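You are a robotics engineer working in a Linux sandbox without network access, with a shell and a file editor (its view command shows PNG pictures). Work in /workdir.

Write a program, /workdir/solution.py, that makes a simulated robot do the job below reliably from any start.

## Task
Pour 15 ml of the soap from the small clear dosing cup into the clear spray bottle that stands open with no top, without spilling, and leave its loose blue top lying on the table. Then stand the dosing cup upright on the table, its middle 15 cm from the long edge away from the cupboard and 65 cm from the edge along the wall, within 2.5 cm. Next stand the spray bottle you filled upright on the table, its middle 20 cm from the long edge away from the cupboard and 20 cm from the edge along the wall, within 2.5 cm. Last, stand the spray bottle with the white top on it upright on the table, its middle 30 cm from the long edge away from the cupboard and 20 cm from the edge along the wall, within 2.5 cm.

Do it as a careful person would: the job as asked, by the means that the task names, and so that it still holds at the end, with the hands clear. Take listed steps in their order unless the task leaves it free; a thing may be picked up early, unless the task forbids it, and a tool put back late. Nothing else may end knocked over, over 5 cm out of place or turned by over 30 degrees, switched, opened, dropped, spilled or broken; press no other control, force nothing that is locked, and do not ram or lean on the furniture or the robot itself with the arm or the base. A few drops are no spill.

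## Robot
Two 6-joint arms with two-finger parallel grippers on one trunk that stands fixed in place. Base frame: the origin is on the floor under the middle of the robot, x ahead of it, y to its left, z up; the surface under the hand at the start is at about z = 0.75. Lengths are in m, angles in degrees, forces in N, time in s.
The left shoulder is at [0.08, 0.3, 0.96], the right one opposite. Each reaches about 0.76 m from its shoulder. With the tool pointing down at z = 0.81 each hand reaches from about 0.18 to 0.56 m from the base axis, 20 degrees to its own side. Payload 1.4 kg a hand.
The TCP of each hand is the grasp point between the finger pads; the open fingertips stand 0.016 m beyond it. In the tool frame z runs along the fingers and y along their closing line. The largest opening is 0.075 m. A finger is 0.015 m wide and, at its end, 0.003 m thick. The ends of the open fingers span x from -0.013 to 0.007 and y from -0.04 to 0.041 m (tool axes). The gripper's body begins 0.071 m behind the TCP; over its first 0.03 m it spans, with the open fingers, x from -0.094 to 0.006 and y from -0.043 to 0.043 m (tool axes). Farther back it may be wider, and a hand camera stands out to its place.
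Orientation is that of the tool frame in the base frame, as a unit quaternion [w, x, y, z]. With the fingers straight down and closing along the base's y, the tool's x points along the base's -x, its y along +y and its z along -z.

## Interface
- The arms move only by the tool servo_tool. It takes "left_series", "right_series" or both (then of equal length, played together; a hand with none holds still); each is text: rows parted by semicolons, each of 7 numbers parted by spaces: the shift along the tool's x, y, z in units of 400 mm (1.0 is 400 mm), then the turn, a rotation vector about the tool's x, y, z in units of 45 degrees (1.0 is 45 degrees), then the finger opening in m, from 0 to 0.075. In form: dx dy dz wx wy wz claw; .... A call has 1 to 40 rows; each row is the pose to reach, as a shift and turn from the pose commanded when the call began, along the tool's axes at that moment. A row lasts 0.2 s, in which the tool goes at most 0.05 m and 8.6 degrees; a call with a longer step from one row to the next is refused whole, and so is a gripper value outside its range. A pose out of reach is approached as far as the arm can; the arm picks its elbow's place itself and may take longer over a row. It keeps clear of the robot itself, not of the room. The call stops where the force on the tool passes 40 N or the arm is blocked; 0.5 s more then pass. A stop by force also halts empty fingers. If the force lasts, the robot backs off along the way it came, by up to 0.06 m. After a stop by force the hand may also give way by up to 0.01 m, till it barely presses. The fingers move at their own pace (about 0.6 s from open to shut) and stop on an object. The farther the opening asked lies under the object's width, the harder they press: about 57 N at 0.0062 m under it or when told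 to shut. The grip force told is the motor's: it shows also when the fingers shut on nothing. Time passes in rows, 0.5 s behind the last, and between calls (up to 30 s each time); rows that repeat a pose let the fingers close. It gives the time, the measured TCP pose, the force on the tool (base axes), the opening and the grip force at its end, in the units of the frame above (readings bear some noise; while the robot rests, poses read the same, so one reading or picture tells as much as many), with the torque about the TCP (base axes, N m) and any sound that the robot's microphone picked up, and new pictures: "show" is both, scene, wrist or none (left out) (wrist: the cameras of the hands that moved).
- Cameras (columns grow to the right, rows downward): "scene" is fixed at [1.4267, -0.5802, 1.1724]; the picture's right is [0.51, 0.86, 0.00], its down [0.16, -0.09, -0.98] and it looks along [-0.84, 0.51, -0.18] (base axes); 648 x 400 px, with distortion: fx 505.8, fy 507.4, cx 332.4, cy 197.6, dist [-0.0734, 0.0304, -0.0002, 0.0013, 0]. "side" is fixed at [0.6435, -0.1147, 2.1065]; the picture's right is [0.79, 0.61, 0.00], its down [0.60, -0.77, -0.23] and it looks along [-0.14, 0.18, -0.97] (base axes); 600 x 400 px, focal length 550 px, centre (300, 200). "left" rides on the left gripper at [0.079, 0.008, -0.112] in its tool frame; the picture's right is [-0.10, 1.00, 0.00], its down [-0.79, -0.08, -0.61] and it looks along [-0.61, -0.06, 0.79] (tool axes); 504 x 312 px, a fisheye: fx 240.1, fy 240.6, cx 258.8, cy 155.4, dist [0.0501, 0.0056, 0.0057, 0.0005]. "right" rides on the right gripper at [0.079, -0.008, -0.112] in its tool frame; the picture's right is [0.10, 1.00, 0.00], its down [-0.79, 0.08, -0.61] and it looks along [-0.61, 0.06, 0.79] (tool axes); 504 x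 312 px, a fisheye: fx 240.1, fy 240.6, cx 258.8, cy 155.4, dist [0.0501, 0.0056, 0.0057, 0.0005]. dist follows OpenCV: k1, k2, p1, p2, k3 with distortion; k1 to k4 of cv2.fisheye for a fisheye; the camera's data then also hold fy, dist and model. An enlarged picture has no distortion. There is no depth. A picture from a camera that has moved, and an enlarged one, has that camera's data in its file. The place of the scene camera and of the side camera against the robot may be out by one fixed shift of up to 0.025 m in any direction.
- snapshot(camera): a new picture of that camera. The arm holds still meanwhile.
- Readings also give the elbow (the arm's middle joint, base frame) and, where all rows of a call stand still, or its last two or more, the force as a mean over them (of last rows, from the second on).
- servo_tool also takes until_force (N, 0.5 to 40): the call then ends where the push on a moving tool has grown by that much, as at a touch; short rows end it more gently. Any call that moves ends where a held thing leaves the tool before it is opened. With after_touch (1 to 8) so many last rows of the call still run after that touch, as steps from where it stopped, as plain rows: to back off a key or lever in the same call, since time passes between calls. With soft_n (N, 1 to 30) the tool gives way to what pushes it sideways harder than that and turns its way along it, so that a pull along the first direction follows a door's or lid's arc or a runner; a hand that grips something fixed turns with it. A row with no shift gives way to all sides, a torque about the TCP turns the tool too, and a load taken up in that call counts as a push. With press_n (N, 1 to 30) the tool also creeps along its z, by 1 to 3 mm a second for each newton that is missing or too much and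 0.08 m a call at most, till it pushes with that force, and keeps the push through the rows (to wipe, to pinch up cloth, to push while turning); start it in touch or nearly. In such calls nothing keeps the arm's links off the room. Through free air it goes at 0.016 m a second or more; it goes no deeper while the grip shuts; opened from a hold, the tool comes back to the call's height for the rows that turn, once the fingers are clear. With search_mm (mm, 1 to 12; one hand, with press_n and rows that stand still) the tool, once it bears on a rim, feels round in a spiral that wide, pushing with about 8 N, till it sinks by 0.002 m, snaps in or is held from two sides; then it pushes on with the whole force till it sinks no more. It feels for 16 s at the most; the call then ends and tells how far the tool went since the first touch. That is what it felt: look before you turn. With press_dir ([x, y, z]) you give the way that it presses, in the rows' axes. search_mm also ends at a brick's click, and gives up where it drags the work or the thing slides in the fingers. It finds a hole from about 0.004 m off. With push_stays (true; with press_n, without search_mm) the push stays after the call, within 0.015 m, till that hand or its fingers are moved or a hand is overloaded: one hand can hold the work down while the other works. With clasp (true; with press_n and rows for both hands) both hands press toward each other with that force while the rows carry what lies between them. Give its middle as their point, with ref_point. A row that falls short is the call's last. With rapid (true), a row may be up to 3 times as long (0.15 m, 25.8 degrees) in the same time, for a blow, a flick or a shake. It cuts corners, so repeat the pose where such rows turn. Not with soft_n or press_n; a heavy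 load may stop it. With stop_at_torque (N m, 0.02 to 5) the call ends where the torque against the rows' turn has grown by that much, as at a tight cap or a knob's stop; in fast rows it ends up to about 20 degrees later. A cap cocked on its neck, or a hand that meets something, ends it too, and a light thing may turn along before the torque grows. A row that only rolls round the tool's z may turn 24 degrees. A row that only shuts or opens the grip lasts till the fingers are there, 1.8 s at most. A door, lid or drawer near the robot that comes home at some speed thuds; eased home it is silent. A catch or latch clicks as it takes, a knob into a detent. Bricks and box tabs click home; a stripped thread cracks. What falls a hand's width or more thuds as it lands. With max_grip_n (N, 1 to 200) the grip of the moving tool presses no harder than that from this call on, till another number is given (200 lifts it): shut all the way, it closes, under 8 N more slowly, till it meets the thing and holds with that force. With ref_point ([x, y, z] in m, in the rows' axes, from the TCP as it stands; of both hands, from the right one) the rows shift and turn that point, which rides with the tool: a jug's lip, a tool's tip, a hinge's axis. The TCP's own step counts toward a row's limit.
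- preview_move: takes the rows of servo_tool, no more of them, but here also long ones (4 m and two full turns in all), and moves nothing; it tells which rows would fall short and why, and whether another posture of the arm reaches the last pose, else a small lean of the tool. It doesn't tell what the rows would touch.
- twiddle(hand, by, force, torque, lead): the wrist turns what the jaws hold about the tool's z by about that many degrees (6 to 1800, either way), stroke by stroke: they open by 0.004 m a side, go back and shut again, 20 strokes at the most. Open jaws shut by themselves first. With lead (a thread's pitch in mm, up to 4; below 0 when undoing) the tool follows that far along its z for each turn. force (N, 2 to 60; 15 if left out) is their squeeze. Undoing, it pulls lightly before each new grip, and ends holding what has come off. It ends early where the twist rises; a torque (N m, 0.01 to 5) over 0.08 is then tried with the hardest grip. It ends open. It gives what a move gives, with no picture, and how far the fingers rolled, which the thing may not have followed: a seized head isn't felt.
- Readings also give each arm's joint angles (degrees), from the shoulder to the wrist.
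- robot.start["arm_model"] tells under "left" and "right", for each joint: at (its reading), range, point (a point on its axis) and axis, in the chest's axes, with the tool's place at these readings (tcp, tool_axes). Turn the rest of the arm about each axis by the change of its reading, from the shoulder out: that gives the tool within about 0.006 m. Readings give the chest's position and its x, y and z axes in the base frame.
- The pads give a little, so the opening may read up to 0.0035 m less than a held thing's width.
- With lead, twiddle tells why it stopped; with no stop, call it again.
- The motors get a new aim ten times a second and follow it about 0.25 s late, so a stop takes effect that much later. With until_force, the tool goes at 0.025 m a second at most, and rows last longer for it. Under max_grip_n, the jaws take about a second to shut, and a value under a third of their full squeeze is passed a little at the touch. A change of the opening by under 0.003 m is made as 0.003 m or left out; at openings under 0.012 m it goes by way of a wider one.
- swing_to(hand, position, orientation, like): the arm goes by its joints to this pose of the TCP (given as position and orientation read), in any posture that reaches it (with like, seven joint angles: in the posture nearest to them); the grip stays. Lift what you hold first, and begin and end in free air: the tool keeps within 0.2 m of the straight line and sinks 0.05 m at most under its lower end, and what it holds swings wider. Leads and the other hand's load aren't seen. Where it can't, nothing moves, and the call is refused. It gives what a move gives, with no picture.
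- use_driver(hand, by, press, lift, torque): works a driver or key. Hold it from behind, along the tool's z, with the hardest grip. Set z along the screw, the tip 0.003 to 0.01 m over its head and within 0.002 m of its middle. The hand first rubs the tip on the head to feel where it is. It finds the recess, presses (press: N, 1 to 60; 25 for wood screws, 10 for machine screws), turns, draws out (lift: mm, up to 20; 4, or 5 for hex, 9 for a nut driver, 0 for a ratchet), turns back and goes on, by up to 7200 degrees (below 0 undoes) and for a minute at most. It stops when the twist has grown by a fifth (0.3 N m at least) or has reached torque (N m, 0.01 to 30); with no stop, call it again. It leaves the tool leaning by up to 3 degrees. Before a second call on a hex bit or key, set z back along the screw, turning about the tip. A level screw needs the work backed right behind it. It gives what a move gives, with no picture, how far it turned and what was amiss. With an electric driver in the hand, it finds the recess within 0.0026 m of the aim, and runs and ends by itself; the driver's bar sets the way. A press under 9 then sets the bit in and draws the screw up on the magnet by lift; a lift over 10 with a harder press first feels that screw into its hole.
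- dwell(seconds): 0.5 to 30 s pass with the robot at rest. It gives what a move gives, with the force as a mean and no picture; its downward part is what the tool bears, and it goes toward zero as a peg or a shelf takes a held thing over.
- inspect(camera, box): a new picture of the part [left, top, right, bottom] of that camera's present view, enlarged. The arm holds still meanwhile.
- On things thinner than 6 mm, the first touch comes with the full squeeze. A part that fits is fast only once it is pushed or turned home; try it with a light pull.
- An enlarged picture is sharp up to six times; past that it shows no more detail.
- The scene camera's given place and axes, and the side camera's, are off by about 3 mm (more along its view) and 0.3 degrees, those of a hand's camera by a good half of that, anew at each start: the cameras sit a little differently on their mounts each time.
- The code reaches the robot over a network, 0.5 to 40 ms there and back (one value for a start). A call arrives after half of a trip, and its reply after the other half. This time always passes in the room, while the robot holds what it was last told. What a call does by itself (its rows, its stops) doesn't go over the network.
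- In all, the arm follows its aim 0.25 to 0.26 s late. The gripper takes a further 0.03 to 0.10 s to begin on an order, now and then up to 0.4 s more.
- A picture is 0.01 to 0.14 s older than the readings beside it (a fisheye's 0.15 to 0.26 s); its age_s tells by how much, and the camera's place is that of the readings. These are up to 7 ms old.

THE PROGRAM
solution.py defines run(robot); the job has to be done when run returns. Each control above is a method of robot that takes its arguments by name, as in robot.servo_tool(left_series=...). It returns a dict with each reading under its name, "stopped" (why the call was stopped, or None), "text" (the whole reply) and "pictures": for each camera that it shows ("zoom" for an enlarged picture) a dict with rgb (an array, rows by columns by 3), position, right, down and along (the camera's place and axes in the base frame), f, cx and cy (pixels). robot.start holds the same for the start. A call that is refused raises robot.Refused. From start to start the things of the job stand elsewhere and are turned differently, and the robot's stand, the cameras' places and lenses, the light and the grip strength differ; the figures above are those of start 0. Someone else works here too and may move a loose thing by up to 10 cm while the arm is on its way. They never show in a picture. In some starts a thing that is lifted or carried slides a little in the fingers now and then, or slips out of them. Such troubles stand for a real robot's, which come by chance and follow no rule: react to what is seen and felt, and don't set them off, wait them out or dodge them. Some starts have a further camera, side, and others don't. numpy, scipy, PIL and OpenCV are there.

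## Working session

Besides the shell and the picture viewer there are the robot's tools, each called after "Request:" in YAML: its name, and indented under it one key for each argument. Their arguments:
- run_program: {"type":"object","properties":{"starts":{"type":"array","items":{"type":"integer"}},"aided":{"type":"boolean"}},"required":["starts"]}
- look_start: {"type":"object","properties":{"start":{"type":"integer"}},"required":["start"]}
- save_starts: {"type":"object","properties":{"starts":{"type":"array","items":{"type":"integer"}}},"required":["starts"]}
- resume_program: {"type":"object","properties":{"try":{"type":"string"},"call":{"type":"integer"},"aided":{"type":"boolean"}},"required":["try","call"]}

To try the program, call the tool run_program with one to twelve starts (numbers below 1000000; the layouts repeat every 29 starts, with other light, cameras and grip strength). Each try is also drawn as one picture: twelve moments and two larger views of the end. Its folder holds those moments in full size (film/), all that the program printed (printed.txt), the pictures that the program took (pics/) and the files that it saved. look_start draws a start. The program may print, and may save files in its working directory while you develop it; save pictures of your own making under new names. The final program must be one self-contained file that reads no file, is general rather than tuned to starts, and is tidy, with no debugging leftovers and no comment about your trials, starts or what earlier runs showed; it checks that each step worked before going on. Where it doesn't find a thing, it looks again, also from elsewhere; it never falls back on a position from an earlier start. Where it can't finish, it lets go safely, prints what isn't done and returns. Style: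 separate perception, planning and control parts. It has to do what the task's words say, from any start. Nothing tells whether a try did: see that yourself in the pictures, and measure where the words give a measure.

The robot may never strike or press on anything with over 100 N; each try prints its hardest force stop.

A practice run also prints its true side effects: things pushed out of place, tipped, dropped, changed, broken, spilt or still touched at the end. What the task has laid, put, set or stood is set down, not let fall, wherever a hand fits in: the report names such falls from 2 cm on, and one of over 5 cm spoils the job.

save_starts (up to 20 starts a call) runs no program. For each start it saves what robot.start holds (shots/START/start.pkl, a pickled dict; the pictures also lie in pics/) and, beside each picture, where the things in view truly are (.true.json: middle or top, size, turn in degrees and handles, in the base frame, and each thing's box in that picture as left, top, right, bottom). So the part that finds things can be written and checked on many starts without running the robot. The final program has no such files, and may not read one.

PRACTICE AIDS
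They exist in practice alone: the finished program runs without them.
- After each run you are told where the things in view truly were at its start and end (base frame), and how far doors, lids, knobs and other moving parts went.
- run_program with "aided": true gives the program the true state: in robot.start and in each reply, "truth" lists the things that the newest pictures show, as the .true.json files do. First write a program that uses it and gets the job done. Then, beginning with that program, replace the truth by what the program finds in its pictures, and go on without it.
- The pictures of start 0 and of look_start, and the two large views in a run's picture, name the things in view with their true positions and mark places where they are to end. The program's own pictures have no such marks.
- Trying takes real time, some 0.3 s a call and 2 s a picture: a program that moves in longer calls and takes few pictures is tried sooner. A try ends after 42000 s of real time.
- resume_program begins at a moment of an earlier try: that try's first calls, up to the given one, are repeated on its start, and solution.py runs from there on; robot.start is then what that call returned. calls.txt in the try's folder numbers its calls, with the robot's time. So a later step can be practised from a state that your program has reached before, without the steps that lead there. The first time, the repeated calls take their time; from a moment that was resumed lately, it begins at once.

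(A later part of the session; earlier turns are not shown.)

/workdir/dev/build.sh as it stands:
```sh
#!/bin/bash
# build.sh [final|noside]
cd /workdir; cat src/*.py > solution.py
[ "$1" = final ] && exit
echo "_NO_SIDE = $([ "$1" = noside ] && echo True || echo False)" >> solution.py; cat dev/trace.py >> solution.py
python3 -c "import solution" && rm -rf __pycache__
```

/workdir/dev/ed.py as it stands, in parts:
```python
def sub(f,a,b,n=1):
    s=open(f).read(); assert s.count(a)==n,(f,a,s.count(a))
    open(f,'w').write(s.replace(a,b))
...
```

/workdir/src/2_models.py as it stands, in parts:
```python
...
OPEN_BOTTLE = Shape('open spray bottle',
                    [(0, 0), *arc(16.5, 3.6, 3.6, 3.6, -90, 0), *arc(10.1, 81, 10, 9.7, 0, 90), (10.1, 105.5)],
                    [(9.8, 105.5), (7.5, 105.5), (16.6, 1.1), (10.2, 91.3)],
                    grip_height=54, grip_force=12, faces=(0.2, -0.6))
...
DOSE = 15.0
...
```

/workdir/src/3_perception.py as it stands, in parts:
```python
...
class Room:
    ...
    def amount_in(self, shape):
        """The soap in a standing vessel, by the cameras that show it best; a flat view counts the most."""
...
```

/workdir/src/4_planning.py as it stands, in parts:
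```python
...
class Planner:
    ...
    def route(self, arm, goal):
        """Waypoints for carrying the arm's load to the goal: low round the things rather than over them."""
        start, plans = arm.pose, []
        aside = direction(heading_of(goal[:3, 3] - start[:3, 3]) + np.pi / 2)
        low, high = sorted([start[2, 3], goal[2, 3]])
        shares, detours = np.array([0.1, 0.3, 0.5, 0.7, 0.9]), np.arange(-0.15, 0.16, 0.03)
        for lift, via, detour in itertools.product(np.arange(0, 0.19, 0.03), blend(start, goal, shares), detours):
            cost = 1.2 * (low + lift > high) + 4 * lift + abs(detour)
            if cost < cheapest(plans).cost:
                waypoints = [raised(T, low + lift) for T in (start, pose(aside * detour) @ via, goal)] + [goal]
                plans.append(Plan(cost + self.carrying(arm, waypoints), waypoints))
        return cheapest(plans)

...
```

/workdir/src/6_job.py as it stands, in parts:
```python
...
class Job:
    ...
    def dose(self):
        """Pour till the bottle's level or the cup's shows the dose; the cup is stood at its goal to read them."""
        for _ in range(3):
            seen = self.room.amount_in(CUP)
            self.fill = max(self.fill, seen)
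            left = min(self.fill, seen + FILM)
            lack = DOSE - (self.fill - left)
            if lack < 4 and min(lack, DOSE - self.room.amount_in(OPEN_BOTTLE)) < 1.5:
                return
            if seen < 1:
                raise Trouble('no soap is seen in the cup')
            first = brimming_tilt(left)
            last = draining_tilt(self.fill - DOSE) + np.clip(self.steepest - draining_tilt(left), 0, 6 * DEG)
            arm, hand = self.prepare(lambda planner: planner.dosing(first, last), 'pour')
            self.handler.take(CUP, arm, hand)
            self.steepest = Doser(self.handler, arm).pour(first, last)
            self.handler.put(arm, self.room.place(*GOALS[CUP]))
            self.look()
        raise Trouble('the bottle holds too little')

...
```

```bash
cd /workdir && cat src/5_control.py
```

```text
# ---------------------------------------------------------------------------------------------------
# Control
# ---------------------------------------------------------------------------------------------------

CARRY_HEIGHT = 0.025
LONG_SLIDE = 0.045  # a load that has slipped is looked for so far off
ARMS_APART = 0.022  # the robot lets its hands come no closer


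def errors(shift=0.0, turn=0.0, slide=0.0, swivel=0.0):
    """The covariance of a hand's shift and turn, and of its load's slide and swivel between the pads."""
    return np.diag(np.repeat([shift, turn, slide, swivel], [3, 3, 2, 1]) ** 2)


UNKNOWN = errors(0.015, 3 * DEG)  # how far off a hand may be before it has seen anything
PLAY = errors(0.005, 2 * DEG)  # how far it may jump by the play in its joints
SLIP = errors(slide=0.012, swivel=10 * DEG)
CREEP = errors(slide=0.002, swivel=2.5 * DEG)  # a slip too small to notice

Clue = namedtuple('Clue', 'score surprise effect doubt')


def fuse(doubt, clues):
    """Estimate the errors as a Kalman filter does, leaving out the clues that contradict better ones.

    Gives the weight of the clues that agree, the errors, and the doubt that remains.
    """
    support, error = 0, np.zeros(len(doubt))
    for score, surprise, H, noise in sorted(clues, key=lambda clue: -clue.score):
        rest, weights = surprise - H @ error, inv(H @ doubt @ H.T + noise)
        if rest @ weights @ rest < 30:
            gain = doubt @ H.T @ weights
            support, error, doubt = support + score - 0.5, error + gain @ rest, doubt - gain @ H @ doubt
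    return support, error, doubt


class Arm:
    """One arm, moved and read in the room frame."""

    def __init__(self, robot, side):
        self.robot, self.side = robot, side
        self.model = ArmModel(robot.start, side)
        self.note(robot.start)
        self.command, self.opening = self.reading, MAX_OPENING
        self.friction, self.sag = np.array([0.2, 0.65, 0.35, 0.35, 0.42, 0.27]) * DEG, np.zeros(6)
        self.forget()
        self.camera = Camera(robot, side, self)
        self.parked = carried(lookout(self.model), hand_spheres(MAX_OPENING)) + [0, 0, 0, ARMS_APART]

    def forget(self):
        """Start afresh, with an empty hand that is taken to be where it is read."""
        self.shift, self.twist, self.doubt = np.eye(4), np.eye(4), UNKNOWN
        self.load = self.hold = self.seen_hold = None  # the load's pose in the tool frame: reckoned, and last seen

    def note(self, reply):
        R = Rotation.from_quat(np.roll(reply[f'{self.side}_orientation'], -1)).as_matrix()
        self.reading, self.width = pose(reply[f'{self.side}_position'], R), reply[f'{self.side}_gripper_width']

    @property
    def pose(self):
        return self.shift @ self.reading @ self.twist

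    @property
    def load_pose(self):
        return self.pose @ self.hold

    @property
    def holding(self):
        return self.load is not None and self.opening == 0 and self.width > 0.01

    @property
    def spheres(self):
        links = self.model.spheres(np.nan_to_num(self.model.joints(self.reading)))
        return np.vstack([carried(self.shift, links), carried(self.pose, hand_spheres(self.width))])

    def joints(self, T):
        return self.model.joints(inv(self.shift) @ T @ inv(self.twist))

    def leverage(self, point):
        """How the errors of the hand and of its hold shift and turn a thing at the point."""
        tcp, (x, jaws, z), wrist = self.pose[:3, 3], self.pose[:3, :3].T, apply(self.pose, WRIST)
        H = np.eye(6, 9)
        H[:3, 3:] = np.transpose([*np.cross(np.eye(3), point - wrist), x, z, np.cross(jaws, point - tcp)])
        H[3:, 8] = jaws
        return H

    def slack(self, point):
        """How far from its place a thing at the point may show to the hand's camera."""
        H = self.leverage(point)[:3, :6]
        return 2 * np.sqrt(np.linalg.eigvalsh(H @ self.doubt[:6, :6] @ H.T)[-1])

    def clue(self, shape, expected, found, doubt=0, hand=0, hold=0):
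        """What a fit tells of the errors of the hand and of its hold, which show in it with the given signs."""
        effect = self.leverage(apply(expected, shape.middle)) * np.repeat([hand, hold], [6, 3])
        return Clue(found.score, discrepancy(shape, expected, found), effect, found.doubt + doubt)

    def learn(self, clues):
        """Correct the hand's pose and its hold. Tells whether any of the clues was believable.

        They are taken to have jumped only if that agrees with clearly more of what is seen.
        """
        steady, jumped = fuse(self.doubt, clues), fuse(self.doubt + PLAY + CREEP, clues)
        support, error, self.doubt = jumped if jumped[0] > steady[0] + 0.25 else steady
        seen = pose(error[:3]) @ turn_about(apply(self.pose, WRIST), error[3:6]) @ self.pose
        self.twist = turn_about(WRIST, rotvec(self.reading[:3, :3].T @ seen[:3, :3]))
        self.shift = pose(apply(seen, WRIST) - apply(self.reading, WRIST))
        if self.load:
            self.hold = pose([error[6], 0, error[7]], rot([0, error[8], 0])) @ self.hold
        return support > 0

    def play(self, commands, **options):
        commands = through([self.command, *commands], 0.045, 8 * DEG)
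        for first in range(0, len(commands), 40):
            part = commands[first:first + 40]
            steps = inv(self.command) @ part
            rows = np.hstack([steps[:, :3, 3] / 0.4, rotvec(steps[:, :3, :3]) / (45 * DEG)])
            series = '; '.join(' '.join(f'{v:.6f}' for v in (*row, self.opening)) for row in rows)
            reply = self.robot.servo_tool(**{f'{self.side}_series': series}, **options)
            self.note(reply)
            self.command = self.reading if reply['stopped'] else part[-1]
            if reply['stopped']:
                raise Trouble(f"the {self.side} arm was stopped: {reply['stopped']}")

    def follow(self, way, free=True):
        """Go through the poses, leading each joint by what its friction holds it back.

        A move through free air also serves to learn that lead better.
        """
        goals, change = self.joints(way), inv(self.pose) @ way[-1]
        if not np.isfinite(goals).all():
            raise Trouble(f'the {self.side} arm does not reach that far')
        length, turn = norm(change[:3, 3]), norm(rotvec(change[:3, :3]))
        self.doubt = self.doubt + errors(0.0002 + 0.02 * length + 0.002 * turn, 0.001 + 0.1 * length + 0.04 * turn)
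        mark, sense, aims = self.model.joints(self.reading), np.zeros(6), []
        for q in goals:
            moving = np.abs(q - mark) > 0.1 * DEG
            sense, mark = np.where(moving, np.sign(q - mark), sense), np.where(moving, q, mark)
            aims.append(q + self.sag + sense * self.friction)
        self.play(self.model.tool(np.array(aims)))
        miss = np.nan_to_num(goals[-1] - self.model.joints(self.reading))
        if free and np.abs(miss).max() > 2 * DEG:
            self.command = self.model.tool(aims[-1] - miss)
        elif free:
            lesson = 0.07 * np.clip(miss, -0.6 * DEG, 0.6 * DEG)
            self.sag, self.friction = self.sag + lesson * np.abs(sense), self.friction + lesson * sense

    def move(self, *waypoints, step=0.025, within=0.01):
        """Go through the waypoints, and make sure of the last."""
        goal = waypoints[-1]
        for attempt in range(4):
            self.follow(through([self.pose, *waypoints], step, 6 * DEG, eased=True))
            miss, waypoints = norm(goal[:3, 3] - self.pose[:3, 3]), [goal]
            if miss < within:
                return
            if attempt and miss > within + 0.007:
                raise Trouble(f'the {self.side} arm is held back')

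    def grip(self, opening, **options):
        self.opening = opening
        self.play([self.command] * 4, **options)

    def wait(self, seconds):
        self.note(self.robot.dwell(seconds=seconds))


class Handler:
    """Takes up, carries and stands things, guided by the cameras."""

    def __init__(self, robot):
        self.arms = [Arm(robot, side) for side in ('right', 'left')]
        self.room = Room(robot, self.arms)

    @property
    def planner(self):
        return Planner(self.room, self.room.poses)

    def other(self, arm):
        return self.arms[1 - self.arms.index(arm)]

    def view_load(self, arm):
        view = arm.holding and arm.camera.look(arm.load.hull(arm.load_pose, 0.025), self.room.blinds(arm.load))
        if not view:
            raise Trouble(f'the {arm.load.name} is not in the {arm.side} hand')
        return view

    def has_slipped(self, arm):
        """See whether the load has slid in the fingers, and take note of how it sits now."""
        shape, before = arm.load, arm.pose @ arm.seen_hold
        found = fit_held(self.view_load(arm), shape, before, arm.pose)
        slide = discrepancy(shape, before, found)
        if found.score > 0.45 and slide @ inv(found.doubt) @ slide < 16:
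            return False
        if found.score > SEEN:
            arm.seen_hold, arm.doubt = inv(arm.pose) @ found.pose, arm.doubt + SLIP
            found = found._replace(pose=align(before, found.pose) @ arm.load_pose)
            arm.learn([arm.clue(shape, arm.load_pose, found, scatter(0.002, 3 * DEG), hold=1)])
        if found.score < CERTAIN:
            arm.doubt = arm.doubt + SLIP
        return True

    def track_load(self, arm, reach):
        arm.learn(self.room.track(arm, self.room.onlookers(arm), reach))

    def take_bearings(self, arm, shape):
        if not arm.learn(self.room.sight(arm, shape)):
            raise Trouble(f'the {shape.name} is not where it was')

    def draw_near(self, arm, shape, near):
        """Go before the thing and look, again and from higher up if need be, till it shows where it is expected."""
        for rise in (0, 0.01, 0.025, 0.025):
            post = pose(UP * rise) @ near
            arm.move(post, step=0.015, within=0.006)
            if arm.learn(self.room.sight(arm, shape)) and norm(arm.pose[:3, 3] - post[:3, 3]) < 0.01:
                return
        raise Trouble(f'the {shape.name} is not clearly seen')

    def take(self, shape, arm, hand):
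        room = self.room
        over, near, _ = approach(hand)
        grasp = inv(room.poses[shape]) @ np.array([near, hand])
        arm.opening = MAX_OPENING
        arm.move(over)
        if max(room.update(arm).values(), default=0) > 0.01:
            raise Trouble('a thing has been moved')
        room.orient(self.other(arm), room.poses)
        near, hand = room.poses[shape] @ grasp
        arm.opening = opening_for(shape)
        self.take_bearings(arm, shape)
        self.draw_near(arm, shape, near)
        arm.move(near, hand, step=0.015, within=0.004)
        self.take_bearings(arm, shape)
        arm.move(hand, step=0.015, within=0.002)
        self.lift(arm, shape)

    def lift(self, arm, shape):
        """Raise the thing that stands between the fingers; if it slides far, stand it back."""
        place = self.room.poses[shape][:3, 3]
        self.close_on(arm, shape)
        arm.move(pose(UP * CARRY_HEIGHT) @ arm.pose, step=0.008, within=0.007)
        self.track_load(arm, LONG_SLIDE if self.has_slipped(arm) else 0.012)
        if inv(arm.hold)[2, 3] > shape.grip_height + 0.015:
            self.set_down(arm, place)
            raise Trouble(f'the {shape.name} has slid in the fingers')

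    def close_on(self, arm, shape):
        facing = pose(0 * UP, rot(UP * heading_of(arm.pose[:3, 2])))
        arm.load, arm.hold = shape, inv(arm.pose) @ self.room.poses.pop(shape) @ facing
        arm.seen_hold, arm.doubt = arm.hold, np.pad(arm.doubt[:6, :6], (0, 3)) + CREEP
        arm.grip(0, max_grip_n=shape.grip_force)
        found = refine(self.view_load(arm), shape, arm.load_pose, 0.0025, DEG)
        if found.score > SEEN:
            arm.hold = arm.seen_hold = inv(arm.pose) @ align(arm.load_pose, found.pose) @ arm.load_pose

    def travel(self, arm, hand):
        arm.move(*chosen(self.planner.route(arm, hand), f'carry the {arm.load.name}'))

    def put(self, arm, place):
        shape = arm.load
        self.has_slipped(arm)
        hand = chosen(self.planner.put(arm, shape, place, for_standing(shape, arm.hold)), f'stand the {shape.name}')
        self.travel(arm, pose(UP * CARRY_HEIGHT) @ hand)
        self.set_down(arm, place)

    def set_down(self, arm, place):
        """Bring the load upright just over the place, lower it, and take the hand away."""
        shape, arm.doubt = arm.load, arm.doubt + CREEP
        for look in range(4):
            slipped = self.has_slipped(arm)
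            if look and not slipped:
                break
            self.track_load(arm, LONG_SLIDE if slipped else 0.03)
            upright = align(arm.pose @ for_standing(shape, arm.hold), pose(place + UP * 0.007))
            arm.move(upright @ arm.pose, step=0.008, within=0.003)
        self.touch_down(arm)
        arm.grip(opening_for(shape))
        self.room.poses[shape], arm.load = pose(place), None
        self.park(arm)

    def touch_down(self, arm):
        """Lower the load in small steps till it is seen to sink no more, but keep the hand off the table."""
        height, lowest = self.room.height_of(arm), max(0.002 - clearance(arm.load, arm.hold), -0.007)
        for _ in range(4):
            step = min(height - lowest, 0.005)
            if step < 0.0015:
                return
            arm.follow(between(arm.pose, pose(UP * -step) @ arm.pose, 0.002, DEG), free=False)
            before, height = height, self.room.height_of(arm)
            if before - height < 0.4 * step and height < 0.006:
                return

    def park(self, arm):
        arm.move(*retreat(arm))

    def let_go(self, arm):
        """Stand what the arm holds at a free place nearby, and take the hand away."""
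        if arm.holding:
            below, planner = np.r_[arm.load_pose[:2, 3], TABLE_Z], self.planner
            hold = for_standing(arm.load, arm.hold)
            plans = [Plan(planner.put(arm, arm.load, spot, hold).cost + norm(spot - below), spot)
                     for spot in [below, *planner.spots(below)]]
            self.put(arm, chosen(cheapest(plans), f'stand the {arm.load.name}'))
        else:
            arm.grip(arm.opening or MAX_OPENING)
            arm.forget()
            self.park(arm)

    def survey(self):
        """Clear the hands and find everything, with the hands' cameras if the fixed ones do not."""
        room = self.room
        for arm in self.arms:
            self.let_go(arm)
        room.survey()
        for post, arm in itertools.product([(), (42 * DEG, 0.33)], self.arms):
            if room.missing() or room.table is None:
                arm.move(lookout(arm.model, *post))
                room.search(arm)
                self.park(arm)
        if room.missing() or room.table is None:
            raise Trouble(f"the {room.missing()[0].name if room.missing() else 'table'} is not found standing")
        room.update()


class Doser:
    """Pours from the cup in an arm's hand, while the other cameras watch the lip and the level in the bottle."""

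    def __init__(self, handler, arm):
        self.handler, self.room, self.arm = handler, handler.room, arm
        self.gauges = {}  # cameras that are centred on the bottle's mouth, with the bottle's pose as each shows it
        self.room.update(arm)
        mouth = UP * OPEN_BOTTLE.height
        self.room.orient(handler.other(arm), [OPEN_BOTTLE])
        for camera in self.room.onlookers(arm):
            found = self.room.measure(camera, OPEN_BOTTLE, 0.006)
            if found:
                gauge = camera.centred(apply(found.pose, mouth), apply(self.room.poses[OPEN_BOTTLE], mouth))
                self.gauges[gauge] = gauge.pose @ inv(camera.pose) @ found.pose

    def bottle_stands(self):
        for gauge, bottle in self.gauges.items():
            found = self.room.measure(gauge, OPEN_BOTTLE, 0.006)
            if found and norm(np.cross(unit(bottle[:3, 3] - found.view.eye), (found.pose - bottle)[:3, 3])) < 0.004:
                return True
        return False

    def level(self, gauge):
        view = gauge.look(OPEN_BOTTLE.hull(self.gauges[gauge], 0.005))
        return soap_amount(view, OPEN_BOTTLE, self.gauges[gauge]) if view else 0.0

    def aim(self, pour, reach, slipped):
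        """Correct the cup's pose against the bottle."""
        arm, room = self.arm, self.room
        if not self.bottle_stands():
            raise Trouble('the open spray bottle is not where it was')
        if not arm.learn(room.track(arm, self.gauges, reach) + room.sight(arm, OPEN_BOTTLE)):
            raise Trouble('the cup is not seen over the bottle')
        way = pour.sweep((55 * DEG, 80 * DEG), (GAP, GAP)) @ inv(arm.hold)
        if slipped and self.handler.planner.crowding(arm, way, hand_spheres(arm.width), 0.02) == np.inf:
            raise Trouble('the cup has slid too far to pour')

    def steer(self):
        """Correct the cup's drift by a quick look. Tells whether that did."""
        arm, room = self.arm, self.room
        return arm.learn(room.track(arm, self.gauges, DRIFT) + room.sight(arm, OPEN_BOTTLE, DRIFT))

    def tip(self, cups, turn):
        self.arm.follow(through([self.arm.pose, *cups @ inv(self.arm.hold)], 0.008, turn))

    def pour(self, first, last):
        """Pour, from the tilt at which the soap reaches the lip to the last. Gives the tilt reached.

        The cup is aimed before the soap runs, and then tilted steadily, since a stream that halts clogs the neck.
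        The level in the bottle shows late, so it may end the pouring sooner but never prolongs it.
        """
        arm, handler = self.arm, self.handler
        pour = chosen(handler.planner.pour(arm, arm.hold, first, last), 'pour')
        levels = [gauge for gauge in self.gauges if not gauge.is_above(pour.bottle) and self.level(gauge) < DOSE - 4]
        back = pose(-0.02 * direction(pour.heading))  # from there the hand's camera sees the mouth
        handler.travel(arm, back @ pour.cup(0, 0.03) @ inv(arm.hold))
        handler.has_slipped(arm)
        tilt = first - 15 * DEG
        try:
            self.tip(back @ pour.sweep((0, tilt), (0.03, 0.03)), 3 * DEG)
            self.aim(pour, 0.035, handler.has_slipped(arm))
            arm.move(back @ pour.cup(first - 5 * DEG, 0.02) @ inv(arm.hold), step=0.008)
            self.aim(pour, 0.012, handler.has_slipped(arm))
            tilt = first
            arm.move(pour.cup(tilt, GAP) @ inv(arm.hold), step=0.008, within=0.002)
            self.aim(pour, 0.01, handler.has_slipped(arm))
            for tilt in np.linspace(first, last, int((last - first) / (3 * DEG)) + 2)[1:]:
                self.tip(pour.cup(tilt, GAP)[None], 0.5 * DEG)
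                if min(map(self.level, levels), default=0) > DOSE - 1.5:
                    break
                slipped = handler.has_slipped(arm)
                if slipped or tilt < first + 6 * DEG or not self.steer():
                    self.aim(pour, 0.01, slipped)
            arm.wait(1.5)
            return tilt_of(arm.load_pose)
        finally:
            if arm.holding:
                self.withdraw(pour, tilt)

    def withdraw(self, pour, tilt):
        """Let the last drop fall into the mouth, then lift the cup and bring it upright."""
        lip, less = apply(self.arm.load_pose, pour.lip), tilt - 15 * DEG
        cups = pour.sweep((tilt, less), (GAP, GAP + 0.003))
        self.tip(pose(lip - apply(cups[0], pour.lip)) @ cups[1:], 2 * DEG)
        self.arm.wait(2)
        self.tip(pour.sweep((less, 0), (0.03, 0.03)), 4 * DEG)
```

```bash
cd /workdir && cat src/1_geometry.py src/2_models.py; cat dev/t_lift.py; cat dev/ed.py
```

```text
"""Dose 15 ml of soap into the open spray bottle, then stand the cup and both bottles at their places.

Things are found by fitting their outlines to enlarged pictures. All places are given in the room
frame, which is the base frame as the fixed cameras see it; each arm learns from the pictures how its
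readings relate to that frame. Lengths are in m, angles in radians and amounts in ml.
"""
import copy
import itertools
from collections import namedtuple

import cv2
import numpy as np
from scipy.spatial.distance import cdist
from scipy.spatial.transform import Rotation

DEG = np.pi / 180
UP = np.array([0.0, 0.0, 1.0])
TABLE_Z = 0.75


class Trouble(Exception):
    """A step did not work out, but may be tried again."""


# ---------------------------------------------------------------------------------------------------
# Geometry: poses are 4 x 4 matrices, alone or in stacks
# ---------------------------------------------------------------------------------------------------

def norm(v):
    return np.linalg.norm(v, axis=-1)


def unit(v):
    return v / (norm(v)[..., None] + 1e-12)


def rot(vector):
    return Rotation.from_rotvec(np.reshape(vector, (-1, 3))).as_matrix().reshape(*np.shape(vector), 3)


def rotvec(R):
    return Rotation.from_matrix(R).as_rotvec()


def pose(place, R=np.eye(3)):
    T = np.zeros(np.broadcast_shapes(np.shape(place)[:-1], R.shape[:-2]) + (4, 4))
    T[..., :3, :3], T[..., :3, 3], T[..., 3, 3] = R, place, 1
    return T


def inv(T):
    return np.linalg.inv(T)


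def apply(T, X):
    """Carry one point or an array of points by each pose."""
    X = np.asarray(X, float)
    moved = X @ np.swapaxes(T[..., :3, :3], -1, -2)
    return moved + (T[..., :3, 3] if X.ndim == 1 else T[..., None, :3, 3])


def turn_about(point, vector):
    R = rot(vector)
    return pose(point - R @ point, R)


def angle_about(axis, a, b):
    return np.arctan2(np.cross(a, b) @ axis, (a * b).sum(-1) - (a @ axis) * (b @ axis))


def direction(heading):
    return np.array([np.cos(heading), np.sin(heading), 0.0])


def heading_of(v):
    return np.arctan2(v[1], v[0])


def tilt_of(T):
    return np.arccos(np.clip(T[2, 2], -1, 1))


def table_grid(xs, ys):
    return np.stack(np.broadcast_arrays(xs[:, None], ys, TABLE_Z), -1)


def raised(T, level):
    return pose(UP * max(level - T[2, 3], 0)) @ T


def scatter(shift, turn):
    """The covariance of a small motion: a shift and a turn, each alike in all directions."""
    return np.diag(np.repeat([shift, turn], 3) ** 2)


def align(A, B):
    """The motion with the least turn that lays a round thing's foot and axis at A onto those at B."""
    a, b = A[:3, 2], B[:3, 2]
    turn = unit(np.cross(a, b)) * np.arccos(np.clip(a @ b, -1, 1))
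    return pose(B[:3, 3] - A[:3, 3]) @ turn_about(A[:3, 3], turn)


def blend(A, B, shares):
    """The poses at these shares of the straight way from A to B."""
    shift, turn = B[:3, 3] - A[:3, 3], rotvec(B[:3, :3] @ A[:3, :3].T)
    return pose(A[:3, 3] + np.outer(shares, shift), rot(np.outer(shares, turn)) @ A[:3, :3])


def between(A, B, step, turn, eased=False):
    """Poses on the straight way from A (left out) to B, no further apart than step and turn."""
    change = inv(A) @ B
    count = max(norm(change[:3, 3]) / step, norm(rotvec(change[:3, :3])) / turn, 1e-6) * (np.pi / 2 if eased else 1)
    shares = np.linspace(0, 1, int(np.ceil(count)) + 1)[1:]
    return blend(A, B, (1 - np.cos(np.pi * shares)) / 2 if eased else shares)


def through(waypoints, step, turn, eased=False):
    return np.concatenate([between(A, B, step, turn, eased) for A, B in zip(waypoints, waypoints[1:])])


# ---------------------------------------------------------------------------------------------------
# Models of the things and of the robot
# ---------------------------------------------------------------------------------------------------

def revolve(profile):
    """Circles of 60 points about the z axis, one for each (radius, height)."""
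    r, z = np.transpose(profile)[:, :, None]
    a = np.linspace(0, 2 * np.pi, 60, endpoint=False)
    return np.stack([r * np.cos(a), r * np.sin(a), z + 0 * a], -1)


def ring_normals(X, eye):
    """The normals of the edges that circles about the z axis show to the eye at these points."""
    return unit(np.cross(np.cross(UP, X), X - eye))


def arc(r, z, wide, high, start, stop):
    a = np.linspace(start, stop, 7) * DEG
    return list(zip(r + wide * np.cos(a), z + high * np.sin(a)))


class Shape:
    """A round vessel, given in mm: its outline, the circles that show as edges, and how it is held.

    A thick clear wall shows an edge at each of its faces, which lie so far outside the outline.
    """

    def __init__(self, name, outline, rings, grip_height, grip_force, wall=0.8, floor=1.1, faces=(0,)):
        self.name, self.grip_force = name, grip_force
        self.grip_height, self.wall, self.floor = grip_height / 1000, wall / 1000, floor / 1000
        self.outline, self.rings, self.faces = (np.array(mm) / 1000 for mm in (outline, rings, faces))
        self.radius, self.height = self.outline.max(0)
        self.middle = UP * self.height / 2
        self.width = 2 * self.radius_at(self.grip_height)
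        points, normals = [], []
        for a, b in zip(self.outline, self.outline[1:]):
            count = int(norm(b - a) / 0.002)
            for t in np.linspace(0, 1, count + 1) if count > 1 else [0.5]:
                points.append(a + t * (b - a))
                normals.append(unit(b - a)[::-1] * [1, -1])
        self.surface = np.concatenate([revolve(points), revolve(normals)], -1)

    def radius_at(self, z):
        return np.interp(z, self.outline[1:, 1], self.outline[1:, 0], 0, 0)

    def bore_at(self, z):
        return self.radius_at(np.maximum(z, self.floor)) - self.wall

    def volume_at(self, level):
        z = np.linspace(self.floor, max(level, self.floor), 200)
        return 1e6 * np.pi * np.mean(self.bore_at(z) ** 2) * np.ptp(z)

    def hull(self, T, margin):
        """Points round the thing at T, a margin away from it."""
        r = self.radius + margin
        return apply(T, revolve([(r, -margin), (r, self.height + margin)])[:, ::5].reshape(-1, 3))

    def spheres(self, T):
        """Spheres (x, y, z, radius) that stand in for the thing at T."""
        z = np.linspace(0.018, self.height - 0.7 * self.radius_at(self.height), 9)
        return np.column_stack([apply(T, UP * z[:, None]), self.radius_at(z) + 0.001])

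    def contour(self, T, eye):
        """Points on the edges that the thing at T shows to the eye, and the edges' normals."""
        eye = apply(inv(T), eye)
        surface = self.surface
        facing = (surface[..., 3:] * (eye - surface[..., :3])).sum(-1)
        parts = []
        for a, b, fa, fb in ((surface[:-1], surface[1:], facing[:-1], facing[1:]),
                             (surface, np.roll(surface, 1, 1), facing, np.roll(facing, 1, 1))):
            i = fa * fb < 0
            parts.append(a[i] + (b[i] - a[i]) * (fa[i] / (fa[i] - fb[i]))[:, None])
        edge = np.vstack(parts)
        ahead = edge[:, None, :3] + unit(eye - edge[:, None, :3]) * np.arange(0.004, 0.06, 0.004)[:, None]
        depth = self.radius_at(ahead[..., 2]) - norm(ahead[..., :2])
        X, N = np.hsplit(edge[depth.max(1) < 0.0005], 2)
        parts = [np.hstack([X + offset * unit(N), N]) for offset in self.faces]
        rings = np.vstack([self.rings, self.outline[1]]) if eye[2] < 0 else self.rings
        for (r, _), ring in zip(rings, revolve(rings)):
            ring = ring[::2 if r < 0.012 else 1]
            parts.append(np.hstack([ring, ring_normals(ring, eye)]))
        edge = np.vstack(parts)
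        return apply(T, edge[:, :3]), unit(edge[:, 3:]) @ T[:3, :3].T


CUP = Shape('dosing cup', [(0, 0), (19.3, 0), (24.7, 48)], [(24.6, 48)],
            grip_height=31, grip_force=7, wall=0.55, floor=0.8)
OPEN_BOTTLE = Shape('open spray bottle',
                    [(0, 0), *arc(16.5, 3.6, 3.6, 3.6, -90, 0), *arc(10.1, 81, 10, 9.7, 0, 90), (10.1, 105.5)],
                    [(9.8, 105.5), (7.5, 105.5), (16.6, 1.1), (10.2, 91.3)],
                    grip_height=54, grip_force=12, faces=(0.2, -0.6))
CAPPED_BOTTLE = Shape('spray bottle with the white top',
                      [(0, 0), *arc(13.1, 3.6, 3.6, 3.6, -90, 0), *arc(9.9, 66, 6.8, 9.3, 0, 70),
                       (12, 75), (12, 93), (10.3, 94), (10.1, 117.3)],
                      [(10.1, 117.3)], grip_height=46, grip_force=12)
SHAPES = (CUP, OPEN_BOTTLE, CAPPED_BOTTLE)

DOSE = 15.0
MENISCUS = 0.002  # soap climbs a wall by so much
FILM = 1.2  # so much soap does not show in the level of a cup that has poured
GOALS = {CUP: (0.15, 0.65), OPEN_BOTTLE: (0.20, 0.20), CAPPED_BOTTLE: (0.30, 0.20)}  # from long edge, from wall

MAX_OPENING = 0.075
WRIST = np.array([-0.044, 0.0, -0.166])  # in the tool frame


class ArmModel:
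    """Kinematics of an arm: a swing about the vertical, three parallel joints and a wrist of two."""

    def __init__(self, start, side):
        model = start['arm_model'][side]
        chest = pose(start['chest position'], np.transpose(start['chest axes']))
        turning = norm(np.array(model['axis'])) > 0
        self.rest = np.array(model['at'])[turning] * DEG
        self.low, self.high = np.array(model['range'])[turning].T * DEG
        self.points = apply(chest, np.array(model['point'])[turning])
        self.axes = unit(np.array(model['axis'])[turning] @ chest[:3, :3].T)
        self.rest_tool = chest @ pose(model['tcp'], rot(rotvec(np.transpose(model['tool_axes']))))
        self.wrist = self.points[5] + self.axes[5] * ((self.points[4] - self.points[5]) @ self.axes[5])
        self.inward = -np.sign(self.points[0, 1])

    def turn(self, joint, angle):
        return turn_about(self.points[joint], np.multiply.outer(angle, self.axes[joint]))

    def tool(self, q):
        T = self.rest_tool
        for joint in reversed(range(6)):
            T = self.turn(joint, q[..., joint] - self.rest[joint]) @ T
        return T

    def spheres(self, q):
        """Spheres along the links."""
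        T, points = np.eye(4), []
        for joint in range(4):
            points.append(apply(T, self.points[joint]))
            T = T @ self.turn(joint, q[joint] - self.rest[joint])
        centres = np.linspace(points, [*points[1:], apply(T, self.wrist)], 8).reshape(-1, 3)
        return np.column_stack([centres, np.full(len(centres), 0.038)])

    def joints(self, T):
        """Joint angles for tool poses, with the elbow up; not a number where out of reach."""
        P, A, n = self.points, self.axes, self.axes[1]
        M = T @ inv(self.rest_tool)
        swing = angle_about(A[0], self.wrist - P[0], apply(M, self.wrist) - P[0])
        M = self.turn(0, -swing) @ M
        pointing = M[..., :3, :3] @ A[5]
        yaw = np.sign(n @ np.cross(A[4], A[5])) * (np.arcsin(np.clip(pointing @ n, -1, 1)) - np.arcsin(A[5] @ n))
        yawed = self.turn(4, yaw)[..., :3, :3]
        pitch = angle_about(n, yawed @ A[5], pointing)
        pitched = self.turn(3, pitch)[..., :3, :3]
        roll = angle_about(A[5], A[4], inv(pitched @ yawed) @ M[..., :3, :3] @ A[4])
        span = apply(M, self.wrist) - pitched @ (self.wrist - P[3]) - P[1]
        upper, fore = P[2] - P[1], P[3] - P[2]
        bend = (norm(span) ** 2 - upper @ upper - fore @ fore) / (2 * norm(upper) * norm(fore))
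        elbow = np.arccos(np.clip(bend, -1, 1)) - angle_about(n, upper, fore)
        shoulder = angle_about(n, upper + self.turn(2, elbow)[..., :3, :3] @ fore, span)
        q = self.rest + np.stack([swing, shoulder, elbow, pitch - shoulder - elbow, yaw, roll], -1)
        return np.where(np.abs(bend)[..., None] <= 1, q, np.nan)


def hand_spheres(opening):
    """Spheres in the tool frame that cover fingers, body, camera and wrist."""
    fingers = [(x, side * (opening / 2 + y), z, r) for side in (-1, 1) for x, y, z, r in (
        (0, 0.001, 0.011, 0.007), (0.001, 0.003, -0.003, 0.007), (0, 0.007, -0.018, 0.009),
        (0, 0.012, -0.035, 0.01), (0, 0.018, -0.052, 0.011), (0, 0.022, -0.07, 0.012),
        (-0.016, 0.001, -0.006, 0.006), (-0.028, 0.001, -0.021, 0.006), (-0.044, 0.002, -0.036, 0.007),
        (-0.064, 0.002, -0.05, 0.008), (-0.084, 0.002, -0.061, 0.009), (-0.014, 0.004, -0.02, 0.008),
        (-0.022, 0.006, -0.037, 0.011), (-0.042, 0.004, -0.054, 0.012), (-0.018, 0.01, -0.057, 0.012))]
    body = [(x, y, -0.086, 0.017) for x in (-0.079, -0.056, -0.032, -0.009) for y in (-0.034, -0.012, 0.012, 0.034)]
    body += [(0.001, y, -0.076, 0.009) for y in np.linspace(-0.032, 0.032, 9)]
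    camera = [(0.077, 0, -0.118, 0.022), (0.04, 0, -0.125, 0.012), (0.01, 0, -0.13, 0.012)]
    return np.array(fingers + body + camera + [(-0.044, 0, -0.12, 0.035), (*WRIST, 0.055)])


def carried(T, spheres):
    return np.column_stack([apply(T, spheres[:, :3]), spheres[:, 3]])


import fake; from fake import *
def hook(s):
    for a,(sh,_) in s.held.items():
        if sh is CUP and tilt_of(s.P[sh])>.1: continue
        k=sh.name[:4]+a[0]; z,g=s.top.get(k,(0,99)); H=np.vstack([carried(s.read[a],hand_spheres(s.w[a])),sh.spheres(s.P[sh])])
        O=np.vstack([o.spheres(P) for o,P in s.P.items() if o is not sh])
        s.top[k]=max(z,round((s.P[sh][2,3]-.75)*1e3)),min(g,round(1e3*(cdist(H[:,:3],O[:,:3])-O[:,3]-H[:,3:]).min()))
for i in [int(a) for a in sys.argv[1:] if a!='-v'] or range(29):
    Fake.top={}; go(i,hook); print('      ',*['%s z%d g%d'%(k,*v) for k,v in Fake.top.items()])
def sub(f,a,b,n=1):
    s=open(f).read(); assert s.count(a)==n,(f,a,s.count(a))
    open(f,'w').write(s.replace(a,b))
G,M,P,L,C,J=['/workdir/src/'+x for x in ('1_geometry.py','2_models.py','3_perception.py','4_planning.py','5_control.py','6_job.py')]
```

```bash
cd /workdir/dev && cp -r ../src src_032b && python3 - <<'E'
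from ed import *
sub(L,"cost = 1.2 * (low + lift > high)","cost = 1.8 * (low + lift > high)")
sub(J,"""            if lack < 4 and min(lack, DOSE - self.room.amount_in(OPEN_BOTTLE)) < 1.5:
                return
""","""            received = self.room.amount_in(OPEN_BOTTLE) if lack < 4 else 0.0
            if min(lack, DOSE - received) < 1.5:
                print(f'The cup has given {DOSE - lack:.1f} ml, and the bottle shows {received:.1f} ml.')
                return
""")
E
cd /workdir && dev/build.sh && cd dev && time python3 t_lift.py 2>&1 | tail -70
```

```text
 0 The cup has given 12.4 ml, and the bottle shows 13.6 ml. Done.  t 123 pics 203 cpu 2 ml 13.6 spill 0.0 [0. 0. 0.] gap 6 open t93 (0.89, 'carry the spray bottle with the white top') dosi z0 open z0 spra z0
       dosir z138 g25 openl z25 g30 spral z25 g14
 1 The cup has given 12.4 ml, and the bottle shows 13.6 ml. Done.  t 132 pics 191 cpu 4 ml 13.6 spill 0.0 [1. 0. 1.] gap 6 open t102 (0.79, 'carry the spray bottle with the white top') dosi z0 open z0 spra z0
       dosil z138 g22 openl z25 g87 spral z25 g14
 2 The cup has given 12.4 ml, and the bottle shows 13.6 ml. Done.  t 127 pics 197 cpu 2 ml 13.6 spill 0.0 [0. 0. 0.] gap 6 table t66 (0.46, 'pour') dosi z0 open z0 spra z0
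       dosir z139 g15 openl z26 g45 spral z25 g14
 3 The cup has given 12.4 ml, and the bottle shows 13.6 ml. Done.  t 127 pics 195 cpu 3 ml 13.6 spill 0.0 [0. 0. 0.] gap 5 open t93 (0.79, 'carry the spray bottle with the white top') dosi z0 open z0 spra z0
       dosir z138 g25 openr z25 g37 spral z25 g16
 4 The cup has given 12.4 ml, and the bottle shows 13.6 ml. Done.  t 127 pics 205 cpu 2 ml 13.6 spill 0.0 [1. 0. 0.] gap 6 open t95 (0.43, 'move the spray bottle with the white top') dosi z0 open z0 spra z0
       dosir z138 g25 openl z25 g65 spral z25 g14
 5 The cup has given 12.4 ml, and the bottle shows 13.6 ml. Done.  t 143 pics 186 cpu 4 ml 13.6 spill 0.0 [0. 0. 1.] gap 6 open t107 (0.95, 'carry the dosing cup') dosi z0 open z0 spra z0
       dosil z138 g20 openr z25 g23 spral z25 g14
 6 The cup has given 12.4 ml, and the bottle shows 13.6 ml. Done.  t 126 pics 203 cpu 2 ml 13.6 spill 0.0 [0. 0. 0.] gap 6 table t68 (0.89, 'carry the spray bottle with the white top') dosi z0 open z0 spra z0
       dosir z138 g25 openl z25 g42 spral z25 g14
 7 The cup has given 12.4 ml, and the bottle shows 13.6 ml. Done.  t 123 pics 200 cpu 2 ml 13.6 spill 0.0 [1. 0. 1.] gap 6 open t93 (0.79, 'carry the spray bottle with the white top') dosi z0 open z0 spra z0
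       dosir z138 g25 openl z25 g72 spral z25 g14
 8 The cup has given 12.4 ml, and the bottle shows 13.6 ml. Done.  t 127 pics 204 cpu 3 ml 13.6 spill 0.0 [1. 0. 0.] gap 6 spra t121 (0.89, 'carry the spray bottle with the white top') dosi z0 open z0 spra z0
       dosir z138 g25 openl z26 g75 spral z25 g16
 9 The cup has given 12.4 ml, and the bottle shows 13.6 ml. Done.  t 128 pics 193 cpu 2 ml 13.6 spill 0.0 [1. 0. 1.] gap 6 open t81 (0.8, 'carry the spray bottle with the white top') dosi z0 open z0 spra z0
       dosir z138 g25 openl z26 g55 spral z25 g14
10 The cup has given 12.4 ml, and the bottle shows 13.6 ml. Done.  t 125 pics 201 cpu 2 ml 13.6 spill 0.0 [1. 0. 1.] gap 6 open t78 (0.79, 'carry the spray bottle with the white top') dosi z0 open z0 spra z0
       dosir z138 g16 openl z25 g43 spral z25 g14
11 The cup has given 12.4 ml, and the bottle shows 13.6 ml. Done.  t 132 pics 194 cpu 4 ml 13.6 spill 0.0 [1. 0. 0.] gap 6 open t101 (0.89, 'carry the spray bottle with the white top') dosi z0 open z0 spra z0
       dosil z138 g24 openl z25 g48 spral z25 g14
12 The cup has given 12.4 ml, and the bottle shows 13.6 ml. Done.  t 124 pics 200 cpu 3 ml 13.6 spill 0.0 [1. 0. 1.] gap 6 open t94 (0.79, 'carry the spray bottle with the white top') dosi z0 open z0 spra z0
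       dosir z138 g25 openl z25 g42 spral z25 g14
13 The cup has given 12.4 ml, and the bottle shows 13.6 ml. Done.  t 133 pics 183 cpu 2 ml 13.6 spill 0.0 [1. 0. 0.] gap 6 spra t125 (0.88, 'carry the spray bottle with the white top') dosi z0 open z0 spra z0
       dosir z138 g25 openl z25 g42 spral z25 g14
14 The cup has given 12.4 ml, and the bottle shows 13.6 ml. Done.  t 126 pics 194 cpu 2 ml 13.6 spill 0.0 [1. 0. 1.] gap 6 open t79 (0.79, 'carry the spray bottle with the white top') dosi z0 open z0 spra z0
       dosir z139 g25 openl z25 g40 spral z25 g14
15 The cup has given 12.5 ml, and the bottle shows 13.7 ml. Done.  t 127 pics 176 cpu 3 ml 13.7 spill 0.0 [0. 0. 1.] gap 6 open t80 (0.8, 'carry the spray bottle with the white top') dosi z0 open z0 spra z0
       dosir z138 g25 openl z26 g63 spral z25 g15
16 The cup has given 12.4 ml, and the bottle shows 13.6 ml. Done.  t 128 pics 202 cpu 2 ml 13.6 spill 0.0 [1. 0. 0.] gap 6 spra t122 (0.88, 'carry the spray bottle with the white top') dosi z0 open z0 spra z0
       dosir z138 g25 openl z25 g64 spral z25 g16
17 The cup has given 12.4 ml, and the bottle shows 13.6 ml. Done.  t 130 pics 179 cpu 2 ml 13.6 spill 0.0 [1. 0. 1.] gap 6 table t69 (0.79, 'carry the spray bottle with the white top') dosi z0 open z0 spra z0
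       dosir z138 g25 openl z25 g46 spral z25 g14
18 The cup has given 12.4 ml, and the bottle shows 13.6 ml. Done.  t 126 pics 205 cpu 2 ml 13.6 spill 0.0 [1. 0. 0.] gap 6 table t69 (0.8, 'carry the spray bottle with the white top') dosi z0 open z0 spra z0
       dosir z139 g25 openl z25 g22 spral z25 g14
19 The cup has given 12.4 ml, and the bottle shows 13.6 ml. Done.  t 126 pics 197 cpu 3 ml 13.6 spill 0.0 [1. 0. 0.] gap 6 spra t120 (0.88, 'carry the spray bottle with the white top') dosi z0 open z0 spra z0
       dosir z138 g25 openl z25 g64 spral z25 g16
20 The cup has given 12.4 ml, and the bottle shows 13.6 ml. Done.  t 133 pics 201 cpu 2 ml 13.6 spill 0.0 [1. 0. 0.] gap 6 open t98 (0.9, 'carry the spray bottle with the white top') dosi z0 open z0 spra z0
       dosir z138 g25 openl z26 g87 spral z25 g14
21 The cup has given 12.4 ml, and the bottle shows 13.6 ml. Done.  t 140 pics 191 cpu 4 ml 13.6 spill 0.0 [1. 0. 0.] gap 6 open t105 (0.96, 'carry the dosing cup') dosi z0 open z0 spra z0
       dosil z138 g20 openr z25 g29 spral z25 g14
22 The cup has given 12.4 ml, and the bottle shows 13.6 ml. Done.  t 155 pics 224 cpu 4 ml 13.6 spill 0.0 [0. 0. 0.] gap 6 spra t149 (0.88, 'carry the spray bottle with the white top') open z0 dosi z0 open z0 spra z0
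       openr z25 g74 dosir z138 g25 openl z25 g41 spral z25 g16
23 The cup has given 12.4 ml, and the bottle shows 13.6 ml. Done.  t 127 pics 202 cpu 2 ml 13.6 spill 0.0 [0. 0. 0.] gap 6 open t80 (0.88, 'carry the spray bottle with the white top') dosi z0 open z0 spra z0
       dosir z138 g25 openl z25 g44 spral z25 g14
24 The cup has given 12.4 ml, and the bottle shows 13.6 ml. Done.  t 128 pics 204 cpu 2 ml 13.6 spill 0.0 [1. 0. 0.] gap 6 open t81 (0.91, 'carry the spray bottle with the white top') dosi z0 open z0 spra z0
       dosir z138 g24 openl z25 g87 spral z25 g16
25 The cup has given 12.4 ml, and the bottle shows 13.6 ml. Done.  t 134 pics 199 cpu 4 ml 13.6 spill 0.0 [1. 0. 0.] gap 6 open t89 (0.8, 'carry the spray bottle with the white top') dosi z0 open z0 spra z0
       dosil z138 g23 openl z25 g63 spral z25 g14
26 The cup has given 12.4 ml, and the bottle shows 13.6 ml. Done.  t 130 pics 196 cpu 2 ml 13.6 spill 0.0 [0. 0. 0.] gap 5 table t67 (0.89, 'carry the spray bottle with the white top') dosi z0 open z0 spra z0
       dosir z138 g25 openl z25 g43 spral z25 g14
27 The cup has given 12.4 ml, and the bottle shows 13.6 ml. Done.  t 126 pics 200 cpu 2 ml 13.6 spill 0.0 [1. 0. 1.] gap 6 open t80 (0.8, 'carry the spray bottle with the white top') dosi z0 open z0 spra z0
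       dosir z138 g25 openl z25 g41 spral z25 g15
28 The cup has given 12.4 ml, and the bottle shows 13.6 ml. Done.  t 123 pics 193 cpu 2 ml 13.6 spill 0.0 [0. 0. 0.] gap 5 open t90 (0.79, 'carry the spray bottle with the white top') dosi z0 open z0 spra z0
       dosir z138 g25 openr z25 g27 spral z25 g16
real	1m20.591s
user	1m20.760s
sys	0m0.120s
```

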